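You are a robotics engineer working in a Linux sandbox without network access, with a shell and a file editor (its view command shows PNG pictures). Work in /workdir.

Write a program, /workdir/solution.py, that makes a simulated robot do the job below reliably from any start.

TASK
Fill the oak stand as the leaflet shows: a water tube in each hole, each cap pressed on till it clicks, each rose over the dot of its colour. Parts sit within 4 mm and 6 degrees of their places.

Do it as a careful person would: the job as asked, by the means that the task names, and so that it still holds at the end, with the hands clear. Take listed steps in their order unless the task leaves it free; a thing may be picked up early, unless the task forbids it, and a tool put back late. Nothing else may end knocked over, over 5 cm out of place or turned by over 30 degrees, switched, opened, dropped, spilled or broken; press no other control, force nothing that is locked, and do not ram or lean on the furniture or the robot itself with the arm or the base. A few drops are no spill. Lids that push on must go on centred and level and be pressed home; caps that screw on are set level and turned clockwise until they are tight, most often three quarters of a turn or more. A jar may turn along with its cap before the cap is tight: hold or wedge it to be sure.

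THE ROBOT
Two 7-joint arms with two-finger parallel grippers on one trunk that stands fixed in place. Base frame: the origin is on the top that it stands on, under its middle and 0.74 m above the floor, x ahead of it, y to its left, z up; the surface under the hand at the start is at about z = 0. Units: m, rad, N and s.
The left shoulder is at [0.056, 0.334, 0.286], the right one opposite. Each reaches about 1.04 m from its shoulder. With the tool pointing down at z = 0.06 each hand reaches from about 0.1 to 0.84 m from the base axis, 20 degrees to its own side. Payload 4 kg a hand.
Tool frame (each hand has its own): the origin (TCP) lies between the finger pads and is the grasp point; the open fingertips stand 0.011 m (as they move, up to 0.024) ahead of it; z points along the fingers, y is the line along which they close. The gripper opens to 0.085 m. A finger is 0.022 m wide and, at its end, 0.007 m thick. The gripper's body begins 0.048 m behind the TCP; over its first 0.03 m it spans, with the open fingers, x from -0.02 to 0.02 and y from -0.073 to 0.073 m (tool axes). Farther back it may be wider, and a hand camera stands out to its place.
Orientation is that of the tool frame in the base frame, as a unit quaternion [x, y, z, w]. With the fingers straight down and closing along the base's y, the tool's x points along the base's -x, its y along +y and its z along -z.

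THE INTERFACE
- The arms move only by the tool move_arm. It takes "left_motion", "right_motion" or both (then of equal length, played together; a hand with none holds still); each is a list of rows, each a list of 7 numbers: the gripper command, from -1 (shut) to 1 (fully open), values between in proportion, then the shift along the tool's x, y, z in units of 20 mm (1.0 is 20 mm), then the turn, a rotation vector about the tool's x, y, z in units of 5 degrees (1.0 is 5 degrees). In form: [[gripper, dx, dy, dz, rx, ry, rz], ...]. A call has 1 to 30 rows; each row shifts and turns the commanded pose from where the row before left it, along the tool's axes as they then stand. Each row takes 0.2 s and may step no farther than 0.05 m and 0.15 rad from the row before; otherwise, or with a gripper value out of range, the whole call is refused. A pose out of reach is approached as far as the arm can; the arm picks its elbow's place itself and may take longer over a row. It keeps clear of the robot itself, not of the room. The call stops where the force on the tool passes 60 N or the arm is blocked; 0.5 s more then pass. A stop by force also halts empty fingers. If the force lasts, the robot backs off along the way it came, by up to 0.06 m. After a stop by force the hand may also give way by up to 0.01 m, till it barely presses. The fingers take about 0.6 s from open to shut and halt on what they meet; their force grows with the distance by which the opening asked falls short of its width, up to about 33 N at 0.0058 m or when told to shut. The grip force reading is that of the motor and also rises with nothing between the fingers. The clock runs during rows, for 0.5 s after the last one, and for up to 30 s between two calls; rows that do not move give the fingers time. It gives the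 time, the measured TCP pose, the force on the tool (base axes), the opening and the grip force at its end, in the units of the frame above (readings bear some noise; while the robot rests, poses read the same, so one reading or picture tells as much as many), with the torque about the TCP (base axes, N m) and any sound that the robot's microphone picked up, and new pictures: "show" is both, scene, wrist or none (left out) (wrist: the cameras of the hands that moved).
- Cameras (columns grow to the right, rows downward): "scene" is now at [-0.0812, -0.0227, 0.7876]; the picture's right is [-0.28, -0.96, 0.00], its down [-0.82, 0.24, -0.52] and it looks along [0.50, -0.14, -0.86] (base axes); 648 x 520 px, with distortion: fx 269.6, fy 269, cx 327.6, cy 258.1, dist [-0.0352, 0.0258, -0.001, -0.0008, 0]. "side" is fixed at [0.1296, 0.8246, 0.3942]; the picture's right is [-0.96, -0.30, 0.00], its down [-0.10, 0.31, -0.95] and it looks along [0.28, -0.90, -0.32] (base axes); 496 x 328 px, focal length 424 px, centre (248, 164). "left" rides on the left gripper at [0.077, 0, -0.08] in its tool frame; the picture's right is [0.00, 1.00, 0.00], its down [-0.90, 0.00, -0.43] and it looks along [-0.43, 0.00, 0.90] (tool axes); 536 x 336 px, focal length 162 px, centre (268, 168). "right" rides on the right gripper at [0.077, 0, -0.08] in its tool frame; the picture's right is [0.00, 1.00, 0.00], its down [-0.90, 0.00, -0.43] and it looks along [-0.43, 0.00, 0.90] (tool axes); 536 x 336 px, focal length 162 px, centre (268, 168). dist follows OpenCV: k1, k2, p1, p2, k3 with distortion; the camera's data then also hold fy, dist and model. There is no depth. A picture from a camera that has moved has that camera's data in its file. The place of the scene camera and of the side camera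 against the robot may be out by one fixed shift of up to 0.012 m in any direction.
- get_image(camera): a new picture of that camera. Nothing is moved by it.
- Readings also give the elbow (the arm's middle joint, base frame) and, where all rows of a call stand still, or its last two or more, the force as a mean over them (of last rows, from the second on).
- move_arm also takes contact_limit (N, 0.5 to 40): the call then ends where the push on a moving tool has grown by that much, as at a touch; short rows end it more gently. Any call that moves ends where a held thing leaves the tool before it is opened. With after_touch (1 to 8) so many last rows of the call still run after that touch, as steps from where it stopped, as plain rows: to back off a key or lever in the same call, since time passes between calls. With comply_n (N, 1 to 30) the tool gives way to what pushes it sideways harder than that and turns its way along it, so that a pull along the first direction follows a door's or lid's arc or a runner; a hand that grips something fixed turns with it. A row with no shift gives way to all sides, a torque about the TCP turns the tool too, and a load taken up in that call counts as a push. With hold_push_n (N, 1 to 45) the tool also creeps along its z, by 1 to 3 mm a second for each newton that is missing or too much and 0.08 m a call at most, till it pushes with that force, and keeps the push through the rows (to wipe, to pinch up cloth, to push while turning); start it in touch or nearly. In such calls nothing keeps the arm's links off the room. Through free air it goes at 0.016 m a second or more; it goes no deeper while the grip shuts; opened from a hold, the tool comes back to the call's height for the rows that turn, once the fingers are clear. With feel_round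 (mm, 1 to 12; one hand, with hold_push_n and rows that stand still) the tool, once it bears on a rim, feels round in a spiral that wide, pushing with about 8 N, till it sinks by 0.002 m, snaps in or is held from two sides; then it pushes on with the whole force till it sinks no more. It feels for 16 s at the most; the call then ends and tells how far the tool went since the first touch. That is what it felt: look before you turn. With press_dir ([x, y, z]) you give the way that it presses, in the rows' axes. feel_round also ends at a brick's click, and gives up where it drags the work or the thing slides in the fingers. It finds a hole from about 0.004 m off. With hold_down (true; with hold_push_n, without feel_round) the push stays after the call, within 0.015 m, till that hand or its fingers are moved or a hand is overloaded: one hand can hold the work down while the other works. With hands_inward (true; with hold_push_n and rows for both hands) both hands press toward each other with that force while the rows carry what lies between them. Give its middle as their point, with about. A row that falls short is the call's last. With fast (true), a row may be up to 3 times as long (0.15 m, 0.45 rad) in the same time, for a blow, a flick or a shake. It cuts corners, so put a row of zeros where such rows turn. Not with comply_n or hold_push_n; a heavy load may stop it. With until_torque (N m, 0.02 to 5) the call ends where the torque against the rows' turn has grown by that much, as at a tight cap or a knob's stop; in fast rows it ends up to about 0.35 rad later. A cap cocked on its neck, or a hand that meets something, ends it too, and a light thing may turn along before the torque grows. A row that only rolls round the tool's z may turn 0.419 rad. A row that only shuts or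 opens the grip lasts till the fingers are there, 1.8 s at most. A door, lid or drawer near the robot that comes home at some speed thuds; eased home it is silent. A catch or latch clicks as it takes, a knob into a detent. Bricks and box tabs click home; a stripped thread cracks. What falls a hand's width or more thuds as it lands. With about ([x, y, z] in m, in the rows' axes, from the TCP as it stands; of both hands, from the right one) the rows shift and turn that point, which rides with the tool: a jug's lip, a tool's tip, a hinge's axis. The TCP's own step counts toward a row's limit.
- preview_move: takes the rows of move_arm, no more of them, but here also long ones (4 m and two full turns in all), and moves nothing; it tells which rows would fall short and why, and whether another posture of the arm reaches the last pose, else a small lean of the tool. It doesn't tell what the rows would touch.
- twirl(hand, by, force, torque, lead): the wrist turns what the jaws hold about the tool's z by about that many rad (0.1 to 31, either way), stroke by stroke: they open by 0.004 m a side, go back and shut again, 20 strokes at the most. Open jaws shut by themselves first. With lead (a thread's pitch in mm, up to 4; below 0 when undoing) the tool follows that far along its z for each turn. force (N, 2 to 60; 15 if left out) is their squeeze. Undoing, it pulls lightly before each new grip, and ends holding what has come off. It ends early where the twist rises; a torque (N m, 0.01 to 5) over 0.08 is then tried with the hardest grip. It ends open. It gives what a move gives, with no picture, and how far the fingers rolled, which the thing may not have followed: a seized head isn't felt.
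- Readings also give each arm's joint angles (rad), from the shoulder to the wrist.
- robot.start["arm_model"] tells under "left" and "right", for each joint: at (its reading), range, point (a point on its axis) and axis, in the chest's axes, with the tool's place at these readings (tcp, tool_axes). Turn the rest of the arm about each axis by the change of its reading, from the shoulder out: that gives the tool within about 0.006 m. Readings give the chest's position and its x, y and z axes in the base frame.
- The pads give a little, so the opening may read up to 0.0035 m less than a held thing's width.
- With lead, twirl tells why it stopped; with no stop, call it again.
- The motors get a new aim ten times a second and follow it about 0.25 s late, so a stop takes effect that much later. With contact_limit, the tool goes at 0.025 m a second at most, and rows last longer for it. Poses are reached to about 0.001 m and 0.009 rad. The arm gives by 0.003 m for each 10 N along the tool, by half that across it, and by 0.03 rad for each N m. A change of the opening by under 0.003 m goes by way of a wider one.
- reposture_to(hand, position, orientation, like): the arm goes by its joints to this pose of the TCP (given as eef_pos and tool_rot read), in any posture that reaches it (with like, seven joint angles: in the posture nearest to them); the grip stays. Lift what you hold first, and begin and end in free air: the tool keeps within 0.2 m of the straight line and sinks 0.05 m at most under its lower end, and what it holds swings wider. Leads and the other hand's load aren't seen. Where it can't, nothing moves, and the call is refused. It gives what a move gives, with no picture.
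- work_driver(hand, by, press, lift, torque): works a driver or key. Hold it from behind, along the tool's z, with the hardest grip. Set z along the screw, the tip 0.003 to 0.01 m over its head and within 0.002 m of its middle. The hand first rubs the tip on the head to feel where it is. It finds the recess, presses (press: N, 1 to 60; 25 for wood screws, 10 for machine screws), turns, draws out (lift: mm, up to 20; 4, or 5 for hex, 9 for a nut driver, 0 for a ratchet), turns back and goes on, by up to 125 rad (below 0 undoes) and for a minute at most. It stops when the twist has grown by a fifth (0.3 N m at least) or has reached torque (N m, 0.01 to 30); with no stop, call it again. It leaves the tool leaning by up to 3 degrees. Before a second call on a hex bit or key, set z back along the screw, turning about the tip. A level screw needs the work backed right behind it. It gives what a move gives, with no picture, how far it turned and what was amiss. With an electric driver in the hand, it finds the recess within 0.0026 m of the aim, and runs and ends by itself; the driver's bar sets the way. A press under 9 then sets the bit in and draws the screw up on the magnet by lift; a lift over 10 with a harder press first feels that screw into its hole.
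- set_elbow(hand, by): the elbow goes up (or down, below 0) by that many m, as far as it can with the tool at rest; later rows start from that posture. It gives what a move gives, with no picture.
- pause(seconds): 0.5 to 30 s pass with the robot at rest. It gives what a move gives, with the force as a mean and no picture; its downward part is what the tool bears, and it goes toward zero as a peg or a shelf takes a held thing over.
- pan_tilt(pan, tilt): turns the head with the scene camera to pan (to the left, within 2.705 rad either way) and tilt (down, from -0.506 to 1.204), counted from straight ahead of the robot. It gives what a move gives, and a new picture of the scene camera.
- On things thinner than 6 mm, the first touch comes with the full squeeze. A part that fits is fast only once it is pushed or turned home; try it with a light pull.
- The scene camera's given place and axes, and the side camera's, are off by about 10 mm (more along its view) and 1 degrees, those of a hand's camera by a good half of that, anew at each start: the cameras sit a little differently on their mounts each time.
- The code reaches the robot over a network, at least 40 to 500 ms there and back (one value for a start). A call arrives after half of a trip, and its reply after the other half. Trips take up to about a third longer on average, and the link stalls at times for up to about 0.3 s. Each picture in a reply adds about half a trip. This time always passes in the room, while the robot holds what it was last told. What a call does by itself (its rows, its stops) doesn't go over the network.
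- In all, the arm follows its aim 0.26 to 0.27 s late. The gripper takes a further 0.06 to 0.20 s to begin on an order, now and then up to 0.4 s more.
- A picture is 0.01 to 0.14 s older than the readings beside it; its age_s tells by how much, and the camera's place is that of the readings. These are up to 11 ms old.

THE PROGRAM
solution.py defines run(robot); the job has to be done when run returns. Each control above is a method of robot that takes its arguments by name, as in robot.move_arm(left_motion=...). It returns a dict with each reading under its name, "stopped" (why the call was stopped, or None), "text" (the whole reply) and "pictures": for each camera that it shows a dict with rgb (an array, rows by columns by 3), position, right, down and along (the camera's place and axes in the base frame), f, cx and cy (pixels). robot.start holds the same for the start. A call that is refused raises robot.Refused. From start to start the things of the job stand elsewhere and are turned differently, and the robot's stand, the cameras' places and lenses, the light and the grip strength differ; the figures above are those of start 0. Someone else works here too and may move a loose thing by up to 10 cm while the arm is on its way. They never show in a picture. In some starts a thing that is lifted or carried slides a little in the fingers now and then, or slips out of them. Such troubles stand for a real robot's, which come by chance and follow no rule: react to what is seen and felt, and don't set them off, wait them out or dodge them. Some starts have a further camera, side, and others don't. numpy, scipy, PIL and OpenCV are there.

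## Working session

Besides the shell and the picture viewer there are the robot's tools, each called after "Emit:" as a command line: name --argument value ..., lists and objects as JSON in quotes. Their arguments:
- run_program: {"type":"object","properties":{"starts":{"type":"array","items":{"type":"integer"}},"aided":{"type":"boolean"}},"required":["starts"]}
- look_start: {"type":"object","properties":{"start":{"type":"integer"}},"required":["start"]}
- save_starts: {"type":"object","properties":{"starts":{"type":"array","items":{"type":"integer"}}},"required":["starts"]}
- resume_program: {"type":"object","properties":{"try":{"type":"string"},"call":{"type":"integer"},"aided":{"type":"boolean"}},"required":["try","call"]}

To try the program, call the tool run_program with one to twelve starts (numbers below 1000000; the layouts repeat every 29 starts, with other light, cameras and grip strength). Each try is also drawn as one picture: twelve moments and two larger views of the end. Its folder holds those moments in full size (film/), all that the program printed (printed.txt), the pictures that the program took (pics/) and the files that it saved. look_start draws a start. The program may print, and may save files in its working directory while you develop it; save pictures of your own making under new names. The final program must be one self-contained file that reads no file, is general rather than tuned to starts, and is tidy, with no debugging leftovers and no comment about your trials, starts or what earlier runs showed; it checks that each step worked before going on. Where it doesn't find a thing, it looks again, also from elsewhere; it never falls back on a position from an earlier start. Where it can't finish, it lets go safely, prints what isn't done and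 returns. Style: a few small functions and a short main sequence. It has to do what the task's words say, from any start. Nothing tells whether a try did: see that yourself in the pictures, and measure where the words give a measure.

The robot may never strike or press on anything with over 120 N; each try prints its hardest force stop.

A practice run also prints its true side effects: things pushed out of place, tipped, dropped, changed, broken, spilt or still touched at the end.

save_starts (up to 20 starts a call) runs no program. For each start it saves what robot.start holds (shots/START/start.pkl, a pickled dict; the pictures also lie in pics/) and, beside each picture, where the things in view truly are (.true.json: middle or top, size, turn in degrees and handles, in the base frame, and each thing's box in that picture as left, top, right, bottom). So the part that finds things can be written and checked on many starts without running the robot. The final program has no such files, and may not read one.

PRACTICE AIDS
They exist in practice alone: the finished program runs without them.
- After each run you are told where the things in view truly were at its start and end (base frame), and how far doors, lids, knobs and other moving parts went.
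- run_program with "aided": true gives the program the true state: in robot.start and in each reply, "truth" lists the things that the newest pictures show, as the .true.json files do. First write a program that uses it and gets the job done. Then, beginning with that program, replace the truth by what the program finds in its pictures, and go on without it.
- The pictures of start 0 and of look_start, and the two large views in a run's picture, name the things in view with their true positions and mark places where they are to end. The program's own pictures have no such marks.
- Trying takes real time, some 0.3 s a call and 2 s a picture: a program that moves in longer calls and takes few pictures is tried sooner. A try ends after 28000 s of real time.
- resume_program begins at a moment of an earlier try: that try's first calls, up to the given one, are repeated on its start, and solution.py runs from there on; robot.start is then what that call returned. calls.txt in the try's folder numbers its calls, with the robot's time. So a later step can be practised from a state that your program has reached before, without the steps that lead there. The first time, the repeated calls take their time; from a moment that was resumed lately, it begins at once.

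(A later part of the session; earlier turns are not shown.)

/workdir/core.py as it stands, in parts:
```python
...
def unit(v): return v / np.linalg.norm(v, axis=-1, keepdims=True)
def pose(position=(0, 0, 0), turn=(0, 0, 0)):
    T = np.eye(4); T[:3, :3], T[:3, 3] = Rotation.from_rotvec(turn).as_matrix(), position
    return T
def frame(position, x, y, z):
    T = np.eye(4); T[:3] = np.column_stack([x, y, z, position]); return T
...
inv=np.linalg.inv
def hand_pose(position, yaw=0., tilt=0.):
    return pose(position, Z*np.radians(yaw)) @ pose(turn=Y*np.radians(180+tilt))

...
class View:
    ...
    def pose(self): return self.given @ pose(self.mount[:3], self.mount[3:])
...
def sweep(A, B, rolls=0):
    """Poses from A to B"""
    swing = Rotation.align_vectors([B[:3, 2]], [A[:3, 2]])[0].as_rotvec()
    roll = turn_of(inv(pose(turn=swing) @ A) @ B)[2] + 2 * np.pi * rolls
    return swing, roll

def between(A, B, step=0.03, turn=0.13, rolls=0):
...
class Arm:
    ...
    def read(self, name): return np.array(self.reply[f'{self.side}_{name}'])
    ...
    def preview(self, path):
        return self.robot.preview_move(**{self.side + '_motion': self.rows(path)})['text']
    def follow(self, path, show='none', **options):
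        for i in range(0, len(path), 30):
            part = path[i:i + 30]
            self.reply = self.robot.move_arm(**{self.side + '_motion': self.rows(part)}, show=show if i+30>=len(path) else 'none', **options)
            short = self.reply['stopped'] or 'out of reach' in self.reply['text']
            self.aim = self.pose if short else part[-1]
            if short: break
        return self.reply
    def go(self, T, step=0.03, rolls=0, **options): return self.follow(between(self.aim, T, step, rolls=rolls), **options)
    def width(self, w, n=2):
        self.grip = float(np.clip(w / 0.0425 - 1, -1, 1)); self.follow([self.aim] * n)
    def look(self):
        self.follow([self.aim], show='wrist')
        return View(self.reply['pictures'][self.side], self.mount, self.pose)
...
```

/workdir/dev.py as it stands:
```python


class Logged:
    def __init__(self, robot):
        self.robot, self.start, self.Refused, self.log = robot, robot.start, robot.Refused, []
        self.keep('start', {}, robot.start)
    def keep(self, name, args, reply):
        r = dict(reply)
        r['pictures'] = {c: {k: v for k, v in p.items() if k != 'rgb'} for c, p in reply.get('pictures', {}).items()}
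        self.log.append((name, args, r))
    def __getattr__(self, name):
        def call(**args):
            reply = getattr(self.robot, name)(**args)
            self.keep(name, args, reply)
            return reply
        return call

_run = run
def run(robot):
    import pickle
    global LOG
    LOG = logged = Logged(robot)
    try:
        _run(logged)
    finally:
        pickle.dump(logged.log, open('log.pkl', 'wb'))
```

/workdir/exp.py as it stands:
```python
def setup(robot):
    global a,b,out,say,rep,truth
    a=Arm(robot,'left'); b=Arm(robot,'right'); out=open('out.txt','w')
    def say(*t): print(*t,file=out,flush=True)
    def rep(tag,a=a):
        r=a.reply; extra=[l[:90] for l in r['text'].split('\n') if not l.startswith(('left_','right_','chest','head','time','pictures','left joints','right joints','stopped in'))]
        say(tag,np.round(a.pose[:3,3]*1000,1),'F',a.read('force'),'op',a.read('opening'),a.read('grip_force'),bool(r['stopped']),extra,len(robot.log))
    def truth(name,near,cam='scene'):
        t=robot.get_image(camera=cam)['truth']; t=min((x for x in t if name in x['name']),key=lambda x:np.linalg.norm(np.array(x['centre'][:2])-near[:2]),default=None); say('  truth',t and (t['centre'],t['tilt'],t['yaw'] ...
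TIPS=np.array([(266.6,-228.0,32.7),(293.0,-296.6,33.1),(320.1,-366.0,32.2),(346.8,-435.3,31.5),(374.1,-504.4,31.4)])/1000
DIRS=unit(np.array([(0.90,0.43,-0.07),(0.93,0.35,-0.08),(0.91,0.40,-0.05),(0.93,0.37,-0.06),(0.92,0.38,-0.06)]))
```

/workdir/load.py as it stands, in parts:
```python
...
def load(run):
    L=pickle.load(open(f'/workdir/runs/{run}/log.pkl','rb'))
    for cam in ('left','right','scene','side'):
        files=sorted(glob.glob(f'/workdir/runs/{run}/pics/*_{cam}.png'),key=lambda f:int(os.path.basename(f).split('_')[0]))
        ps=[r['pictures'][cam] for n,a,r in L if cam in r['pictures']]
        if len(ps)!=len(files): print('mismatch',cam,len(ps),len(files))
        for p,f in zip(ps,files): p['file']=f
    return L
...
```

```bash
cd /workdir; cat runs/014_*/out.txt; ls runs/014_start0/pics | grep right.png
```

```text
0.023 0.0175 (23)18.0/0.0[1.1] (23)18.1/0.1[1.1] (23)17.8/0.0[1.1] (23)18.0/0.1[1.1] (23)18.1/0.1[1.1]
0.023 0.017 (23)16.7/0.7[1.1] (23)16.7/0.7[1.1] (23)17.0/0.0[1.1] (23)16.8/0.3[1.1] (23)16.9/0.1[1.0]
0.023 0.0165 (23)16.8/0.1[1.3] (23)16.8/0.0[1.1] (23)16.8/0.1[1.1] (23)16.9/0.1[1.1] (23)16.8/0.0[1.1]
0.023 0.016 (23)17.0/2.3[1.1] (23)16.7/3.1[1.1] (23)16.9/3.3[1.1] (23)16.8/3.5[1.1] (22)16.7/2.9[1.3]
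0.023 0.015 (23)16.7/5.3[1.1] (24)16.6/6.7[1.1] (24)16.8/7.0[1.1] (23)16.8/6.2[1.0] (24)16.9/6.4[1.0]
0.023 0.014 (23)16.9/13.3[1.2] (23)16.9/12.3[1.3] (23)16.7/12.1[1.3] (23)16.9/13.1[1.3] (23)16.9/12.7[1.3]
0.023 0.012 (23)16.5/19.5[1.8] (23)16.8/19.9[2.2] (23)16.9/19.7[1.8] (23)16.7/19.6[1.6] (23)16.8/19.5[1.6]
0.023 0.01 (23)16.7/32.8[1.3] (23)16.8/20.8[1.3] (24)16.7/32.3[1.1] (22)16.9/20.8[1.3] (23)16.7/32.9[1.1]
0.023 0.0045 (23)16.7/33.0[1.1] (23)16.8/32.5[1.1] (23)16.7/33.3[1.3] (23)16.7/32.8[1.5] (23)16.6/33.0[1.1]
25:24.9/0.0[1.3] 16.5:16.8/0.1[1.1] 16:16.8/0.0[0.9] 15.5:16.8/6.4[1.6] 15:16.8/7.1[0.9] 14:16.8/12.6[0.9] 13:16.8/19.0[1.4] 14:16.8/13.5[1.5] 15:16.8/7.0[1.4] 16:16.8/3.5[1.4] 16.5:16.8/0.7[1.5] 17:16.8/1.1[0.9] 25:24.8/0.1[1.1]
down [ 328.3 -198.6   34.6] F [ 0.8  0.5 -0.1] op 0.0196 0.0 False [] 112
7:7.6/0.0[1.2] 11:10.3/0.1[1.4] 6.5:6.3/0.0[1.5] 11:11.4/0.1[1.1] 6.2:6.7/0.1[1.1] 11:11.0/0.0[1.0] 6:5.6/0.6[1.3] 11:10.7/0.1[1.1] 6:5.9/0.0[1.1] 11:10.6/0.1[1.1] 6:5.8/0.1[1.1] 11:11.0/0.1[1.1] 5.8:5.6/0.2[1.1] 11:10.9/0.0[1.1] 5.8:6.0/0.1[1.1] 11:10.9/0.0[1.1] 5.5:5.8/0.1[1.1] 5.3:5.8/0.0[0.9] 5:5.8/0.0[0.9] 4.7:5.8/0.1[0.9] 4.4:5.8/0.0[0.9] 4:5.8/0.1[0.9] 3.5:4.6/28.3[1.4] 3:3.7/28.3[0.9] 4:3.7/28.3[0.9] 4.5:3.7/27.6[0.9] 5:5.9/0.0[1.4]
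down [ 356.6 -273.1   34.5] F [0.1 0.8 0. ] op 0.0199 0.0 False [] 146
7:8.0/0.1[1.1] 11:10.7/0.1[1.5] 6.2:5.9/0.2[1.1] 11:11.1/0.1[1.1] 6.1:6.0/0.5[1.0] 11:10.9/0.0[1.1] 6.1:6.0/0.0[1.1] 11:11.0/0.1[1.1] 6.1:6.0/0.1[1.1] 11:10.9/0.0[1.1] 6.1:6.1/0.3[1.1] 11:11.3/0.0[1.1] 6.1:6.1/0.1[1.1] 11:11.0/0.1[1.1] 6.1:6.3/0.0[1.1] 11:11.3/0.1[1.1] 6.1:6.8/0.1[1.1] 11:10.8/0.0[1.1] 6.1:6.0/0.2[1.1] 6.0:6.0/0.1[0.9] 6.1:6.0/0.1[0.9] 6.0:6.0/0.2[0.9] 6.1:6.0/0.5[0.9] 6.0:6.0/0.2[0.9] 6.1:6.0/0.1[0.9] 6.0:6.0/0.5[0.9] 6.1:6.0/0.1[0.9] 6.0:6.0/0.0[0.9] 6.1:6.0/0.2[0.9] 6.0:6.0/0.4[0.9]
down [ 383.  -338.2   35.7] F [ 0.  -0.1  0.4] op 0.0201 0.1 False [] 183
7:7.6/0.0[1.1] 6.5:7.6/0.0[0.9] 6:7.6/0.0[0.9] 5.5:5.6/0.2[1.4] 5.4:5.6/0.1[0.9] 5.5:5.6/0.1[0.9] 5.4:5.6/0.3[0.9] 5.5:5.6/0.8[0.9] 5.4:5.6/0.5[0.9] 5.5:5.6/0.1[0.9] 5.4:5.6/0.3[0.9] 5.5:5.6/0.4[0.9] 5.4:5.6/0.5[0.9] 5.5:5.6/0.6[0.9] 5.4:5.6/0.2[0.9] 5.5:5.6/0.3[0.9] 5.4:5.6/0.5[0.9] 5.5:5.6/0.5[0.9] 5.4:5.6/0.0[0.9]
down [ 443.5 -396.4   33.3] F [-0.5  0.   0.7] op 0.0502 0.0 False [] 209
40:40.0/0.1[1.1] 35:34.5/0.0[1.1] 30:30.1/0.0[1.1] 25:26.8/6.7[1.1] 20:25.3/18.4[1.6] 16:23.6/27.5[1.5] 12:23.6/27.1[0.9] 11:23.6/27.3[0.9] 10:23.6/26.8[0.8] 9:23.6/27.1[0.9] 8:23.6/27.1[1.0] 7:23.6/26.6[0.9]
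down [ 484.3 -458.5   32.7] F [ 0.7 -0.1  0.3] op 0.05 0.1 False [] 228
40:42.7/7.4[1.8] 35:39.0/17.0[1.6] 30:35.5/19.2[1.7] 25:33.4/25.5[1.4] 20:29.5/25.2[0.9] 16:28.3/28.3[0.9] 12:27.7/27.2[0.9] 11:27.7/26.9[0.9] 10:27.7/26.7[0.8] 9:27.7/26.9[0.9] 8:27.7/26.3[1.0] 7:27.7/27.2[0.8]
000_right.png
165_right.png
206_right.png
235_right.png
256_right.png
276_right.png
```

```bash
cd /workdir && python - <<'EOF'
import pickle
def show(run,lo,hi):
    L=pickle.load(open(f'/workdir/runs/{run}/log.pkl','rb'))
    line=[];last=None
    for i in range(lo,min(hi,len(L))):
        n,a,r=L[i]
        if 'right_motion' not in a or 'time' not in r or 'time' not in L[i-1][2]: continue
        w=(a['right_motion'][-1][0]+1)*42.5
        dt=r['time']-L[i-1][2]['time']
        if abs(w-(last or 0))<1e-6 and dt<1.0: continue
        last=w
        line.append(f"{w:.1f}:{r['right_opening']*1000:.1f}/{r['right_grip_force']:.1f}[{dt:.1f}]")
    for k in range(0,len(line),16): print(' '.join(line[k:k+16]))
show('012_start0',73,145)
print()
show('012_start0',257,696)
print()
show('012_start0',830,960)
print()
show('011_start0',5,145)
EOF
```

```text
11.0:10.4/0.0[1.1] 4.0:3.3/0.0[1.1] 11.0:11.4/0.1[1.1] 4.0:4.6/0.1[1.1] 11.0:11.1/0.0[1.3] 4.0:4.8/0.1[1.3] 11.0:10.7/0.1[1.3] 4.0:3.3/0.1[1.4] 11.0:10.8/0.0[1.1] 4.0:3.0/0.1[1.0] 4.0:3.0/0.1[1.0] 11.0:11.2/0.0[1.0] 4.0:4.8/0.0[1.1] 4.0:4.8/0.1[1.0] 20.0:19.6/0.1[1.1] 4.0:3.4/0.0[1.1]
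20.0:19.5/0.1[1.1] 4.0:3.2/0.1[1.3] 20.0:20.4/0.0[1.1] 4.0:4.7/0.0[1.3] 20.0:19.4/0.1[1.1] 4.0:3.4/0.1[1.1] 20.0:19.4/0.0[1.3] 4.0:3.0/0.0[1.1] 20.0:20.4/0.0[1.3] 4.0:5.1/0.1[1.7] 11.0:10.9/0.1[1.1] 4.3:3.6/0.0[1.1] 11.0:10.4/0.0[1.3] 4.3:5.3/0.1[1.1] 11.0:11.2/0.0[1.1] 4.3:4.1/0.1[1.1]
11.0:11.1/0.1[1.1] 4.3:4.7/0.0[1.1] 11.0:10.3/0.0[1.1] 4.3:4.9/0.2[1.1] 11.0:10.8/0.0[1.1] 4.3:4.1/0.0[1.1] 20.0:20.1/0.1[1.3] 4.3:3.8/0.0[1.1] 20.0:20.2/0.0[1.1] 4.3:4.5/0.1[1.1] 20.0:20.2/0.0[1.1] 4.3:4.3/0.0[1.3] 20.0:19.5/0.0[1.1] 4.3:5.1/0.1[1.3] 20.0:20.3/0.0[1.2] 4.3:4.3/0.0[1.4]
20.0:19.6/0.1[1.3] 4.3:5.4/0.1[1.3]

9.0:8.8/0.1[1.1] 3.0:4.5/30.2[1.3] 9.0:10.1/0.1[1.4] 3.0:3.6/28.0[1.3] 9.0:10.1/0.1[1.5] 3.0:3.6/27.8[1.1] 9.0:9.9/0.0[1.4] 3.0:3.6/27.9[1.3] 9.0:10.5/0.0[1.4] 3.0:3.6/28.0[1.3] 9.0:9.9/0.1[1.4] 3.0:3.8/27.8[1.3] 9.0:9.8/0.0[1.4] 3.0:3.8/27.5[1.5] 9.0:9.9/0.1[1.5] 3.0:3.6/28.0[1.1]
13.0:12.8/0.1[1.3] 3.0:3.5/27.5[1.3] 13.0:12.7/0.0[1.1] 3.0:3.7/27.8[1.3] 13.0:12.9/0.1[1.1] 3.0:3.8/27.0[1.7] 13.0:12.7/0.1[1.1] 3.0:3.6/27.4[1.3] 13.0:12.9/0.0[1.1] 3.0:3.8/27.9[1.1] 13.0:12.8/0.0[1.1] 3.0:3.7/27.6[1.3] 13.0:12.3/0.1[1.1] 3.0:3.7/27.7[1.3] 13.0:12.8/0.1[1.1] 3.0:3.4/27.4[1.3]
20.0:19.9/0.0[1.1] 3.0:3.7/27.5[1.1] 20.0:19.9/0.1[1.1] 3.0:3.6/27.7[1.0] 3.0:3.6/28.1[1.0] 20.0:20.2/0.0[1.2] 3.0:3.7/27.9[1.5] 20.0:20.1/0.0[1.1] 3.0:3.4/28.0[1.3] 20.0:20.0/0.0[1.1] 3.0:3.5/28.2[1.1] 20.0:20.0/0.0[1.1] 3.0:3.7/27.6[1.5] 20.0:20.1/0.2[1.1] 3.0:3.4/27.7[1.3] 20.0:20.2/0.0[1.1]
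3.0:3.7/27.4[1.1] 9.0:9.8/0.1[1.4] 4.0:3.4/28.2[1.3] 9.0:10.0/0.2[1.5] 4.0:3.4/6.4[1.1] 9.0:10.1/0.1[1.4] 4.0:3.5/6.1[1.1] 9.0:10.1/0.0[1.4] 4.0:3.9/6.1[1.1] 9.0:10.0/0.0[1.4] 4.0:3.6/27.5[1.3] 9.0:10.1/0.1[1.5] 4.0:3.5/5.7[1.6] 9.0:9.9/0.2[1.4] 4.0:3.8/5.9[1.1] 9.0:10.1/0.1[1.4]
4.0:3.3/5.3[1.1] 13.0:12.8/0.0[1.1] 4.0:3.5/27.7[1.3] 13.0:12.9/0.0[1.5] 4.0:3.5/27.4[1.1] 13.0:13.0/0.2[1.1] 4.0:3.6/27.8[1.1] 13.0:12.8/0.0[1.1] 4.0:3.4/28.0[1.1] 13.0:12.7/0.0[1.1] 4.0:3.7/27.7[1.1] 13.0:12.9/0.0[1.1] 4.0:3.7/27.4[1.5] 13.0:12.9/0.0[1.2] 4.0:3.8/27.6[1.0] 13.0:12.6/0.0[1.1]
4.0:3.4/27.8[1.1] 20.0:20.2/0.1[1.1] 4.0:3.4/27.2[1.1] 20.0:19.8/0.1[1.1] 4.0:3.7/27.5[1.5] 20.0:20.0/0.0[1.1] 4.0:3.7/27.8[1.5] 20.0:19.9/0.1[1.1] 4.0:3.5/27.5[1.1] 20.0:20.2/0.1[1.1] 4.0:3.8/28.2[1.1] 20.0:19.7/0.1[1.3] 4.0:3.6/28.0[1.0] 4.0:3.6/28.0[1.0] 20.0:20.1/0.1[1.1] 4.0:3.6/27.8[1.1]
20.0:19.9/0.0[1.1] 4.0:3.6/27.6[1.1] 9.0:10.0/0.0[1.4] 4.3:3.4/3.4[5.7] 9.0:9.6/0.1[1.4] 4.3:3.5/3.2[1.1] 9.0:10.0/0.1[1.5] 4.3:3.8/2.8[5.6] 4.3:3.8/3.0[1.0] 9.0:9.7/0.1[1.4] 4.3:3.7/3.2[5.7] 9.0:9.9/0.1[1.4] 4.3:3.5/3.3[1.1] 9.0:9.9/0.1[1.4] 4.3:3.8/3.8[5.7] 9.0:10.1/0.0[1.4]
4.3:3.7/2.9[5.7] 9.0:10.1/0.1[1.4] 4.3:3.8/3.3[5.7] 13.0:12.8/0.0[1.1] 4.3:3.6/2.9[5.7] 13.0:12.8/0.0[1.1] 4.3:3.6/2.8[5.7] 13.0:12.8/0.0[1.1] 4.3:3.6/3.4[5.7] 13.0:12.9/0.1[1.1] 4.3:3.4/2.9[5.7] 13.0:13.1/0.0[1.1] 4.3:3.8/3.1[5.7] 13.0:12.9/0.1[1.1] 4.3:3.5/2.8[1.5] 13.0:12.8/0.0[1.1]
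4.3:3.6/3.0[1.1] 13.0:12.7/0.1[1.1] 4.3:3.7/2.9[1.5] 20.0:20.3/0.0[1.1] 4.3:3.9/3.5[1.1] 20.0:20.1/0.1[1.1] 4.3:3.3/3.4[1.1] 20.0:20.0/0.2[1.1] 4.3:3.5/3.3[1.1] 20.0:20.2/0.0[1.2] 4.3:3.4/2.7[5.7] 20.0:19.9/0.1[1.3] 4.3:3.7/3.2[1.1] 20.0:20.1/0.1[1.3] 4.3:3.6/3.2[5.7] 20.0:20.1/0.0[1.1]
4.3:3.5/3.2[5.7] 20.0:19.9/0.1[1.1] 4.3:3.9/3.2[1.1] 9.0:10.2/0.0[1.4] 4.6:3.7/3.4[1.1] 9.0:9.8/0.0[1.4] 4.6:3.6/3.4[5.7] 9.0:10.0/0.1[1.4] 4.6:3.4/2.6[5.8] 9.0:10.2/0.0[1.5] 4.6:3.7/3.7[1.1] 9.0:9.9/0.1[1.4] 4.6:3.4/3.5[5.7] 9.0:9.9/0.1[1.4] 4.6:3.8/3.2[1.1] 9.0:10.2/0.1[1.4]
4.6:3.4/2.7[5.7] 9.0:9.9/0.0[1.4] 4.6:3.8/3.0[1.1] 13.0:12.8/0.1[1.1] 4.6:3.3/3.1[5.7] 13.0:12.8/0.1[1.1] 4.6:3.4/3.4[1.1] 13.0:12.8/0.1[1.1] 4.6:3.5/3.1[5.7] 13.0:12.7/0.1[1.1] 4.6:3.7/2.8[5.7] 13.0:12.9/0.1[1.1] 4.6:3.5/3.4[1.1] 13.0:13.0/0.1[1.1] 4.6:3.8/2.8[5.7] 13.0:12.8/0.1[1.2]
4.6:3.6/3.0[5.7] 13.0:12.7/0.0[1.1] 4.6:3.3/2.8[5.7] 20.0:19.8/0.0[1.1] 4.6:3.7/2.6[5.7] 20.0:20.1/0.1[1.1] 4.6:3.5/2.8[5.7] 20.0:19.7/0.1[1.1] 4.6:3.3/3.6[5.7] 20.0:20.1/0.1[1.1] 4.6:3.4/3.3[1.1] 20.0:19.9/0.1[1.1] 4.6:3.7/3.1[1.1] 20.0:20.2/0.1[1.1] 4.6:3.6/3.6[5.7] 4.6:3.6/2.8[1.0]
20.0:19.9/0.1[1.0] 4.6:3.4/3.3[5.7] 20.0:20.0/0.0[1.1] 4.6:3.5/3.0[5.7] 9.0:9.9/0.0[1.4] 4.9:5.3/0.1[1.6] 9.0:8.8/0.0[1.5] 4.9:4.5/0.0[1.4] 9.0:8.3/0.0[1.1] 4.9:5.1/0.1[1.4] 9.0:8.8/0.0[1.4] 4.9:5.8/0.0[1.5] 9.0:9.3/0.1[1.4] 4.9:4.3/0.0[1.3] 9.0:9.0/0.0[0.9] 4.9:4.2/0.2[1.3]
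9.0:8.9/0.0[1.1] 4.9:5.3/0.0[1.5] 9.0:9.4/0.1[1.4] 4.9:6.0/0.1[1.1] 13.0:12.7/0.0[1.1] 4.9:5.5/0.0[1.1] 13.0:12.8/0.1[1.2] 4.9:5.6/0.1[1.2] 13.0:13.7/0.0[1.1] 4.9:4.9/0.0[1.1] 13.0:12.8/0.0[1.1] 4.9:3.6/2.8[5.7] 13.0:12.4/0.1[1.1] 4.9:3.7/3.5[1.1] 13.0:12.8/0.0[1.1] 4.9:3.7/3.0[1.1]
13.0:12.8/0.2[1.1] 4.9:3.5/2.6[1.1] 13.0:13.0/0.0[1.1] 4.9:3.5/3.0[1.1] 20.0:20.3/0.0[1.1] 4.9:3.7/3.2[1.1] 20.0:19.7/0.1[1.2] 4.9:3.7/3.4[1.1] 20.0:20.0/0.0[1.5] 4.9:3.1/2.7[1.1] 20.0:19.9/0.1[1.5] 4.9:3.7/3.4[1.3] 20.0:20.2/0.0[1.1] 4.9:3.6/2.9[1.1] 20.0:20.1/0.1[1.1] 4.9:3.6/3.3[1.3]
20.0:20.1/0.1[1.1] 4.9:3.6/3.3[1.3] 20.0:20.0/0.1[1.0] 4.9:3.8/3.3[1.5] 9.0:10.0/0.0[1.5] 5.2:4.3/0.1[1.3] 9.0:8.4/0.0[1.1] 5.2:5.4/0.1[1.4] 9.0:8.6/0.1[1.4] 5.2:5.3/0.1[1.4] 9.0:8.6/0.0[1.5] 5.2:5.6/0.1[1.4] 9.0:9.3/0.1[1.4] 5.2:4.6/0.0[1.5] 9.0:8.9/0.1[1.1] 5.2:5.3/0.0[1.5]
9.0:8.1/0.1[1.4] 5.2:5.2/0.0[1.4] 9.0:8.1/0.0[1.4] 5.2:4.5/0.0[1.5] 13.0:13.3/0.0[1.1] 5.2:5.0/0.1[1.3] 13.0:12.8/0.0[1.0] 5.2:5.0/0.0[1.1] 13.0:13.2/0.0[1.1] 5.2:4.7/0.0[1.1] 13.0:12.9/0.1[1.1] 5.2:5.5/0.0[1.1] 13.0:12.8/0.1[1.1] 5.2:5.7/0.0[1.1] 13.0:12.4/0.1[1.1] 5.2:5.0/0.0[1.5]
13.0:13.3/0.0[1.1] 5.2:4.4/0.0[1.1] 13.0:13.2/0.0[1.1] 5.2:4.8/0.0[1.1] 20.0:19.6/0.0[1.1] 5.2:5.2/0.1[1.3] 20.0:20.4/0.1[1.0] 5.2:4.8/0.1[1.2] 20.0:19.9/0.0[1.1] 5.2:5.7/0.0[1.3] 20.0:19.5/0.0[1.1] 5.2:5.7/0.0[1.1] 20.0:19.7/0.0[1.1] 5.2:5.2/0.1[1.1] 20.0:19.9/0.0[1.1] 5.2:4.1/0.0[1.1]
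20.0:20.1/0.1[1.1] 5.2:4.4/0.0[1.1] 20.0:20.7/0.1[1.3] 5.2:5.0/0.1[1.5] 20.0:20.1/0.0[1.7] 20.0:20.1/0.0[1.4] 20.0:20.1/0.1[1.1] 20.0:20.1/0.1[1.3] 20.0:20.1/0.0[2.5]

9.0:10.1/0.1[1.1] 4.9:5.7/3.9[1.5] 9.0:9.8/0.0[1.5] 4.9:5.4/4.9[1.5] 9.0:10.0/0.0[1.4] 4.9:5.5/4.2[1.3] 9.0:9.9/0.0[1.4] 4.9:5.9/4.6[1.7] 9.0:9.8/0.1[1.4] 4.9:5.6/4.7[1.5] 9.0:9.8/0.0[1.5] 4.9:4.7/29.1[1.3] 9.0:9.9/0.1[1.4] 4.9:4.5/0.0[1.3] 9.0:9.4/0.0[1.1] 4.9:5.1/0.0[1.5]
9.0:8.4/0.0[1.4] 4.9:4.9/0.0[1.4] 9.0:9.9/0.0[1.1] 4.9:5.2/0.1[1.3] 9.0:8.1/0.1[0.9] 4.9:4.1/2.0[1.5] 9.0:10.4/0.0[1.5] 4.9:4.2/3.1[1.5] 9.0:9.8/0.0[1.4] 4.9:4.5/3.8[1.3] 9.0:10.0/0.1[1.4] 4.9:4.5/3.3[5.7] 9.0:10.0/0.1[1.1] 4.9:4.3/2.7[5.7] 9.0:10.0/0.1[1.4] 4.9:5.0/0.1[1.3]
9.0:9.9/0.0[1.1] 4.9:5.6/0.1[1.3] 9.0:10.1/0.0[1.4] 4.9:4.5/2.9[1.5] 9.0:9.9/0.0[1.5] 4.9:5.2/0.0[1.7] 9.0:8.9/0.1[1.4] 4.9:5.0/0.0[1.4] 20.0:20.0/0.0[1.6] 20.0:20.0/0.0[1.3] 20.0:20.0/0.0[1.1] 20.0:20.0/0.0[2.1] 20.0:20.0/0.0[3.1] 9.0:10.2/0.1[1.1] 4.6:5.3/4.1[1.5] 9.0:10.1/0.0[1.4]
4.6:5.0/4.9[1.1] 9.0:10.1/0.0[1.4] 4.6:5.2/4.7[1.1] 9.0:9.8/0.2[1.4] 4.6:5.2/5.0[1.1] 9.0:9.9/0.0[1.4] 4.6:5.2/4.9[1.1] 9.0:9.8/0.0[1.5] 4.6:5.4/4.9[1.1] 9.0:9.9/0.0[1.4] 4.6:5.1/4.7[1.1] 9.0:10.2/0.1[1.4] 4.6:5.4/4.9[1.1] 9.0:9.9/0.1[1.4] 4.6:5.1/4.8[1.1] 9.0:10.0/0.1[1.5]
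4.6:5.1/5.1[1.0] 9.0:9.9/0.1[1.5] 4.6:5.4/4.8[1.1] 9.0:10.2/0.1[1.4] 4.6:5.0/4.9[1.1] 9.0:10.1/0.0[1.4] 4.6:5.1/5.0[1.1] 9.0:9.9/0.1[1.4] 4.6:5.5/4.9[1.2] 9.0:9.8/0.1[1.5] 4.6:5.3/4.8[1.1] 9.0:10.1/0.1[1.4] 4.6:5.4/4.8[1.1] 9.0:9.8/0.1[1.4] 4.6:5.1/4.8[1.1] 9.0:9.9/0.2[1.4]
4.6:5.0/5.1[1.1] 9.0:10.2/0.1[1.4] 4.6:5.2/4.7[1.1] 9.0:10.1/0.0[1.5] 4.6:5.2/5.0[1.0] 4.6:5.2/5.5[1.0] 20.0:20.2/0.1[1.6] 20.0:20.2/0.2[1.3]

20.0:20.2/0.0[1.7] 20.0:20.2/0.0[2.1] 20.0:20.2/0.0[2.5] 20.0:20.2/0.0[1.2] 4.3:6.6/26.8[1.4] 20.0:20.0/0.1[1.6] 4.3:6.1/29.3[1.6] 12.0:12.0/0.0[1.3] 4.3:6.3/5.8[1.5] 12.0:12.1/0.0[1.3] 4.3:5.9/6.0[1.5] 9.0:10.1/0.0[1.1] 4.3:6.1/5.8[1.5] 9.0:10.0/0.1[1.1] 4.3:6.5/6.2[1.5] 7.5:8.1/0.0[1.1]
4.3:6.4/6.0[1.3] 7.5:7.8/0.0[1.1] 4.3:6.5/5.1[1.3] 4.3:6.1/5.1[2.1] 4.3:6.1/4.9[1.5] 4.3:6.1/5.3[1.1] 20.0:19.7/0.0[1.5] 20.0:19.7/0.0[1.3] 20.0:19.7/0.1[1.1] 20.0:19.7/0.1[1.3] 20.0:19.7/0.1[2.3] 20.0:19.7/0.0[1.2] 4.3:6.4/27.9[1.5] 20.0:20.1/0.1[1.3] 4.3:6.2/6.4[1.5] 12.0:12.1/0.1[1.3]
4.3:6.6/5.9[1.5] 12.0:12.2/0.0[1.3] 4.3:6.6/6.6[1.5] 9.0:9.6/0.0[1.1] 4.3:6.0/6.1[1.5] 9.0:10.2/0.0[1.1] 4.3:6.6/6.1[1.5] 7.5:7.9/0.1[1.1] 4.3:6.4/6.6[1.3] 7.5:7.8/0.0[1.1] 4.3:6.0/28.6[1.3] 4.3:5.6/28.1[1.9] 4.3:5.6/28.1[1.5] 4.3:5.6/27.7[1.1] 20.0:20.0/0.0[1.5] 20.0:20.0/0.1[1.3]
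20.0:20.0/0.2[1.1] 20.0:20.0/0.0[1.3] 20.0:20.0/0.1[2.5] 20.0:20.0/0.0[1.2] 4.3:5.7/29.5[1.5] 20.0:20.1/0.1[1.3] 4.3:5.9/5.5[1.7] 12.0:11.9/0.1[1.3] 4.3:5.9/5.9[1.5] 12.0:12.3/0.0[1.3] 4.3:6.1/5.5[1.5] 9.0:9.9/0.0[1.1] 4.3:6.4/5.7[1.5] 9.0:9.8/0.1[1.0] 4.3:6.5/5.8[1.7] 7.5:8.2/0.1[1.2]
4.3:6.4/6.3[1.3] 7.5:7.9/0.1[1.0] 4.3:6.3/6.1[1.3] 4.3:6.3/5.8[1.9] 4.3:6.3/5.6[1.5] 4.3:5.9/5.8[1.1] 20.0:20.0/0.0[1.5] 20.0:20.0/0.1[1.3] 20.0:20.0/0.0[1.1] 20.0:20.0/0.1[1.3] 20.0:20.0/0.0[2.3] 20.0:20.0/0.1[1.2] 4.5:6.8/26.3[1.5] 20.0:20.1/0.1[1.3] 4.5:6.6/6.7[1.5] 12.0:11.9/0.1[1.3]
4.5:6.5/29.7[1.9] 12.0:11.8/0.1[1.3] 4.5:6.5/6.6[1.5] 9.0:10.1/0.0[1.1] 4.5:7.1/6.3[1.5] 9.0:10.1/0.1[1.1] 4.5:6.8/5.9[1.5] 7.5:8.0/0.1[1.1] 4.5:6.5/6.4[1.8] 7.5:7.8/0.1[1.1] 4.5:6.8/6.6[1.8] 4.5:6.8/5.6[1.9] 4.5:6.8/6.5[1.5] 4.5:6.8/6.4[1.1] 20.0:20.0/0.0[1.5] 20.0:20.0/0.0[1.3]
20.0:20.0/0.0[1.1] 20.0:20.0/0.1[1.3] 20.0:20.0/0.2[2.3] 20.0:20.0/0.1[1.2] 4.8:6.8/6.6[1.7] 20.0:20.1/0.1[1.5] 4.8:6.7/6.3[1.7] 12.0:11.7/0.1[1.3] 4.8:7.2/6.4[1.6] 12.0:12.4/0.1[1.3] 4.8:5.9/26.8[1.5] 9.0:9.8/0.0[1.1] 4.8:6.2/5.1[1.9] 9.0:10.0/0.1[1.1] 4.8:6.5/5.6[1.5] 7.5:7.8/0.0[1.1]
4.8:6.4/5.8[1.3] 7.5:8.2/0.1[1.1] 4.8:6.5/6.2[1.3] 4.8:6.5/6.0[1.9] 4.8:6.5/6.5[1.5] 4.8:6.5/5.6[1.1] 20.0:20.1/0.0[1.5]
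```

```bash
cd /workdir && cat > body.py <<'EOF'
def run(robot):
    setup(robot)
    def st(h): return f"{h.read('opening')*1000:.1f}/{h.read('grip_force'):.1f}"
    def pinch(need):
        res=[]
        for i in range(25):
            b.width(0.0056,1); res.append(st(b))
            if b.read('grip_force')>need: break
            b.width(0.011,1)
        say('pinch',*res)
    a.go(hand_pose([0.3,0.3,0.25]))
    for k,y,need,az in ((3,0.064,2.5,-45),(0,-0.008,1.2,-45),(1,-0.152,2.5,-30)):
        tip,d=TIPS[k],DIRS[k]
        side=unit(np.cross(Z,d)); R=frame(tip,np.cross(side,d),side,d)
        yaw=np.degrees(np.arctan2(d[1],d[0]))
        g=tip+d*0.072
        b.width(0.02)
        H=lambda p: hand_pose(p,yaw,30)@pose(-Z*0.008)
        b.go(H(g+Z*0.12)); b.go(H(g+Z*0.03),0.02); b.go(H(g),0.01); b.follow([b.aim]); rep('down',b)
        pinch(need)
        hold=inv(b.pose)@R
        b.go(H(g+Z*0.16),0.015); b.look(); rep('up',b); truth('rose',g,'right')
        def G(z,az): 
            T=pose([0.2143,y,z],Z*np.radians(az+180))@inv(hold)
            return T
        for z in (-75,-60,-45,-30,-15,0):
          for rolls in (0,1,-1):
            P=between(b.aim,G(0.14,z),0.15,0.45,rolls)
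            if abs(sweep(b.aim,G(0.14,z),rolls)[1])<4.5: say(z,rolls,np.round(sweep(b.aim,G(0.14,z),rolls)[1],2),np.round(G(0.14,z)[:3,2],2),b.preview(P)[:260])
        rolls=[r for r in (0,1,-1) if 0<sweep(b.aim,G(0.14,az),r)[1]<6.2][0]
        start=b.aim
        b.go(G(0.14,az),rolls=rolls); rep('over',b); say(b.read('joint angles')); b.look(); truth('rose',np.array([0.215,y]),'right')
        b.go(G(0.102,az),0.01); b.follow([b.aim]); b.look(); rep('near',b); robot.get_image(camera='side')
        for z in (0.09,0.08,0.06,0.042):
            b.go(G(z,az),0.004,contact_limit=2.5); rep(f'in {z}',b)
            if b.reply['stopped']: break
        b.follow([b.aim]*3); say(b.reply.get('right_mean force')); b.look(); truth('rose',np.array([0.215,y]),'right')
        b.width(0.02,3); truth('rose',np.array([0.215,y]),'right')
        b.go(b.aim@pose(-Z*0.06),0.015); b.look(); truth('rose',np.array([0.215,y]),'right'); robot.get_image(camera='side')
        b.go(pose(Z*0.08)@b.aim)
        rolls=[r for r in (0,1,-1) if -6.2<sweep(b.aim,start,r)[1]<0][0]
        b.go(start,rolls=rolls)
EOF
cat core.py exp.py body.py dev.py > solution.py
```

```text
(no output)
```

Emit:
resume_program --try "008_start0" --call 206 --aided true

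```text
start 0: the program ran to its end; ended at 626 s after 280 calls; force stops 0; side effects: tube rose0 broken; picture: runs/015_start0/film.png
truly, at the start (base frame, m): water tube middle [0.23, 0.304, 0.045], turned -92.0 degrees; single rose middle [0.435, -0.399, 0.027], turned -69.0 degrees; water tube middle [0.228, 0.248, 0.045], turned -92.0 degrees; single rose middle [0.353, -0.188, 0.026], turned -62.0 degrees; water tube middle [0.225, 0.193, 0.045], turned -92.0 degrees; single rose middle [0.462, -0.468, 0.027], turned -67.0 degrees; water tube middle [0.285, 0.274, 0.045], turned -92.0 degrees; single rose middle [0.382, -0.262, 0.027], turned -70.0 degrees; water tube middle [0.282, 0.218, 0.045], turned -92.0 degrees; single rose middle [0.408, -0.33, 0.029], turned -65.0 degrees; pierced cap middle [0.165, 0.078, 0.007], turned 11.0 degrees; pierced cap middle [0.438, 0.048, 0.007], turned 144.0 degrees; pierced cap middle [0.354, 0.212, 0.007], turned 131.0 degrees; pierced cap middle [0.152, 0.278, 0.007], turned 107.0 degrees; pierced cap middle [0.268, -0.052, 0.007], turned 12.0 degrees; stem rest middle [0.415, -0.328, 0.018], turned -69.0 degrees
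truly, at the end (base frame, m): water tube middle [0.124, -0.149, 0.008], turned 98.0 degrees; single rose middle [0.436, -0.401, 0.028], turned -69.0 degrees; water tube middle [0.087, -0.071, 0.008], turned -86.0 degrees; single rose middle [0.353, -0.189, 0.026], turned -62.0 degrees; water tube middle [0.215, 0.064, 0.052], turned -90.0 degrees; single rose middle [0.462, -0.469, 0.027], turned -67.0 degrees; water tube middle [0.214, -0.151, 0.052], turned -86.0 degrees; single rose middle [0.382, -0.262, 0.027], turned -70.0 degrees; water tube middle [0.214, -0.008, 0.052], turned -87.0 degrees; single rose middle [0.408, -0.33, 0.029], turned -65.0 degrees; pierced cap middle [0.214, -0.151, 0.09], turned 19.0 degrees; pierced cap middle [0.214, -0.008, 0.09], turned 158.0 degrees; pierced cap middle [0.215, 0.064, 0.09], turned 68.0 degrees; pierced cap middle [0.152, 0.278, 0.007], turned 107.0 degrees; pierced cap middle [0.202, -0.081, 0.063], turned -93.0 degrees; stem rest middle [0.415, -0.328, 0.018], turned -69.0 degrees
```

```bash
cd /workdir; cat runs/015_*/out.txt | cut -c1-330
```

```text
down [ 417.7 -408.5   35.1] F [-0.1 -0.6  0.3] op 0.0202 0.0 False [] 7
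pinch 6.1/0.0 6.5/0.1 6.3/0.0 5.3/1.7 6.3/0.0 5.9/0.1 5.7/0.0 5.7/0.0 5.6/0.0 5.1/1.6 6.1/0.2 5.9/0.0 6.3/0.1 5.6/0.0 5.4/0.0 5.1/1.6 6.1/0.1 6.2/0.1 6.3/0.0 5.5/0.1 5.7/0.0 5.3/1.0 5.8/0.1 6.1/0.1 6.1/0.1
up [ 417.3 -408.6  194.7] F [ 0.4 -0.9  0.7] op 0.0108 0.0 False [] 59
  truth ([0.436, -0.401, 0.028], 93, -69.0, [-0.001, 0.056])
-75 0 -1.79 [-0.24  0.86 -0.45] every row is in reach
-75 1 4.5 [-0.24  0.86 -0.45] every row is in reach
-60 0 -2.03 [-0.45  0.77 -0.45] right hand would fall short: row 6 (row 6: joint 2, 3, 7 at its end (1 is at the shoulder); short by 0.008 m and 0.035 rad; another posture of the arm reaches the last pose)
-60 1 4.25 [-0.45  0.77 -0.45] every row is in reach
-45 0 -2.26 [-0.63  0.63 -0.45] right hand would fall short: row 6 (row 6: joint 6, 7 at its end (1 is at the shoulder); short by 0.065 m and 0.332 rad; another posture of the arm reaches the last pose)
-45 1 4.02 [-0.63  0.63 -0.45] every row is in reach
-30 0 -2.47 [-0.78  0.44 -0.45] right hand would fall short: row 5, 6 (row 5: joint 6, 7 at its end (1 is at the shoulder); short by 0.054 m and 0.279 rad; another posture of the arm reaches the last pose)
-30 1 3.81 [-0.78  0.44 -0.45] every row is in reach
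-15 0 -2.68 [-0.86  0.23 -0.45] right hand would fall short: row 4, 5, 6, 7 (row 4: joint 6, 7 at its end (1 is at the shoulder); short by 0.024 m and 0.14 rad; another posture of the arm reaches the last pose)
-15 1 3.61 [-0.86  0.23 -0.45] every row is in reach
0 0 -2.87 [-0.89 -0.   -0.45] right hand would fall short: row 3, 4, 5, 6, 7 (row 3: joint 6, 7 at its end (1 is at the shoulder); short by 0.035 m and 0.209 rad; another posture of the arm reaches the last pose)
0 1 3.41 [-0.89 -0.   -0.45] every row is in reach
over [221.7  58.7 213.9] F [0.3 0.2 0.6] op 0.0108 0.1 False [] 74
[ 0.316  0.656 -0.253  1.972 -1.002  1.187 -0.602]
  truth ([0.353, -0.188, 0.026], 94, -62.0, [-0.013, 0.066])
near [220.9  58.8 176.9] F [-0.3 -0.1  0.3] op 0.0108 0.0 False [] 79
in 0.09 [220.5  58.9 164.9] F [ 0.6 -0.2 -0.8] op 0.0108 0.1 False [] 81
in 0.08 [221.2  58.8 154.9] F [-0.1  0.3 -0.7] op 0.0108 0.0 False [] 82
in 0.06 [221.   58.  134.1] F [ 0.3 -1.1  0.6] op 0.0108 0.0 False [] 83
in 0.042 [220.9  58.8 116.6] F [0.6 0.1 0.4] op 0.0108 0.0 False [] 84
[-0.16, 0.1, 0.35]
  truth ([0.353, -0.188, 0.026], 94, -62.0, [-0.013, 0.066])
  truth ([0.353, -0.188, 0.026], 94, -62.0, [-0.013, 0.066])
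  truth ([0.353, -0.188, 0.026], 94, -62.0, [-0.013, 0.066])
down [ 335.  -196.4   34.3] F [ 0.2 -0.1 -0.1] op 0.0201 0.0 False [] 101
pinch 5.9/0.1 5.5/0.1 6.3/0.0 5.9/0.0 5.7/0.4 6.0/0.0 6.0/0.1 5.7/0.5 6.1/0.0 6.1/0.1 5.4/0.1 6.1/0.1 5.8/0.1 5.6/0.3 6.4/0.1 5.9/0.1 5.4/0.1 5.8/0.0 5.8/0.1 5.8/0.0 6.2/0.1 6.1/0.1 5.9/0.0 5.7/0.2 5.8/0.0
up [ 334.8 -195.4  194.2] F [-0.6  0.   0.5] op 0.0106 0.2 False [] 153
  truth ([0.353, -0.189, 0.026], 94, -62.0, [-0.013, 0.066])
-75 0 -1.72 [-0.23  0.87 -0.44] every row is in reach
-60 0 -1.97 [-0.45  0.78 -0.44] every row is in reach
-60 1 4.31 [-0.45  0.78 -0.44] every row is in reach
-45 0 -2.2 [-0.64  0.64 -0.44] right hand would fall short: row 6 (row 6: joint 6, 7 at its end (1 is at the shoulder); short by 0.021 m and 0.244 rad; another posture of the arm reaches the last pose)
-45 1 4.08 [-0.64  0.64 -0.44] every row is in reach
-30 0 -2.42 [-0.78  0.45 -0.44] right hand would fall short: row 5, 6 (row 5: joint 6, 7 at its end (1 is at the shoulder); short by 0.012 m and 0.14 rad; another posture of the arm reaches the last pose)
-30 1 3.86 [-0.78  0.45 -0.44] every row is in reach
-15 0 -2.62 [-0.87  0.23 -0.44] right hand would fall short: row 5, 6, 7 (row 5: joint 6, 7 at its end (1 is at the shoulder); short by 0.012 m and 0.157 rad; another posture of the arm reaches the last pose)
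-15 1 3.66 [-0.87  0.23 -0.44] every row is in reach
0 0 -2.82 [-0.9   0.   -0.44] right hand would fall short: row 4, 5, 6, 7 (row 4: joint 6, 7 at its end (1 is at the shoulder); short by 0.005 m and 0.07 rad; another posture of the arm reaches the last pose)
0 1 3.47 [-0.9   0.   -0.44] every row is in reach
over [219.7 -12.9 214.9] F [-0.1 -0.9  0.5] op 0.0106 0.0 False [] 167
[ 0.161  0.618 -0.222  2.08  -0.913  1.25  -0.489]
  truth ([0.353, -0.189, 0.026], 94, -62.0, [-0.013, 0.066])
near [219.  -12.5 177.6] F [-0.4 -0.2  0. ] op 0.0106 0.1 False [] 172
in 0.09 [219.5 -12.6 164.7] F [0.2 0.8 0.5] op 0.0106 0.1 False [] 174
in 0.08 [219.2 -12.2 155.1] F [ 0.6 -0.1  0.4] op 0.0106 0.0 False [] 175
in 0.06 [219.3 -13.  135.2] F [-0.2 -0.5 -0.4] op 0.0106 0.0 False [] 176
in 0.042 [218.8 -12.6 117.4] F [-0.2 -0.1  0.5] op 0.0106 0.0 False [] 177
[0.06, 0.01, -0.08]
  truth ([0.353, -0.189, 0.026], 94, -62.0, [-0.013, 0.066])
  truth ([0.353, -0.189, 0.026], 94, -62.0, [-0.013, 0.066])
  truth ([0.353, -0.189, 0.026], 94, -62.0, [-0.013, 0.066])
down [ 362.9 -270.1   34.6] F [-0.2 -0.5  0.1] op 0.0199 0.0 False [] 194
pinch 6.4/0.0 5.9/0.0 5.5/0.2 6.1/0.1 5.9/0.0 6.3/0.0 5.8/0.1 5.4/1.1 5.9/0.1 6.0/0.1 6.1/0.1 5.4/0.1 5.9/0.1 6.0/0.0 6.1/0.0 5.4/0.2 5.8/0.1 5.9/0.2 6.0/0.0 5.4/0.3 6.1/0.1 6.1/0.2 5.9/0.0 5.5/0.5 6.0/0.0
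up [ 363.4 -269.6  194.8] F [ 0.   0.  -0.7] op 0.011 0.1 False [] 246
  truth ([0.382, -0.262, 0.027], 94, -70.0, [0.0, 0.054])
-75 0 -1.81 [-0.24  0.87 -0.43] every row is in reach
-75 1 4.47 [-0.24  0.87 -0.43] every row is in reach
-60 0 -2.06 [-0.46  0.78 -0.43] every row is in reach
-60 1 4.23 [-0.46  0.78 -0.43] every row is in reach
-45 0 -2.28 [-0.64  0.63 -0.43] right hand would fall short: row 6 (row 6: joint 6, 7 at its end (1 is at the shoulder); short by 0.014 m and 0.209 rad; another posture of the arm reaches the last pose)
-45 1 4.0 [-0.64  0.63 -0.43] every row is in reach
-30 0 -2.49 [-0.79  0.45 -0.43] right hand would fall short: row 5, 6 (row 5: joint 6, 7 at its end (1 is at the shoulder); short by 0.019 m and 0.279 rad; another posture of the arm reaches the last pose)
-30 1 3.79 [-0.79  0.45 -0.43] every row is in reach
-15 0 -2.69 [-0.87  0.23 -0.43] right hand would fall short: row 5, 6, 7 (row 5: joint 6, 7 at its end (1 is at the shoulder); short by 0.024 m and 0.401 rad; another posture of the arm reaches the last pose)
-15 1 3.59 [-0.87  0.23 -0.43] every row is in reach
0 0 -2.88 [-0.9  -0.01 -0.43] right hand would fall short: row 4, 5, 6, 7 (row 4: joint 6, 7 at its end (1 is at the shoulder); short by 0.017 m and 0.314 rad; another posture of the arm reaches the last pose)
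0 1 3.4 [-0.9  -0.01 -0.43] every row is in reach
over [ 218.8 -155.8  215. ] F [-0.9 -1.4  0.2] op 0.011 0.2 False [] 260
[ 0.056  0.644 -0.044  1.995 -0.527  1.543 -0.307]
  truth ([0.353, -0.189, 0.026], 94, -62.0, [-0.013, 0.066])
near [ 218.8 -156.   177.3] F [-0.2 -0.2 -0.5] op 0.011 0.0 False [] 265
in 0.09 [ 219.  -155.9  165.3] F [-0.3 -0.8  0.7] op 0.011 0.0 False [] 267
in 0.08 [ 219.2 -156.1  154.6] F [-0.7  0.5 -0.1] op 0.011 0.0 False [] 268
in 0.06 [ 219.  -156.   134.8] F [-0.2 -0.5  0.1] op 0.011 0.0 False [] 269
in 0.042 [ 219.1 -157.3  117. ] F [ 0.8 -0.7 -0.2] op 0.011 0.0 False [] 270
[-0.09, -0.01, -0.01]
  truth ([0.353, -0.189, 0.026], 94, -62.0, [-0.013, 0.066])
  truth ([0.353, -0.189, 0.026], 94, -62.0, [-0.013, 0.066])
  truth ([0.353, -0.189, 0.026], 94, -62.0, [-0.013, 0.066])
```

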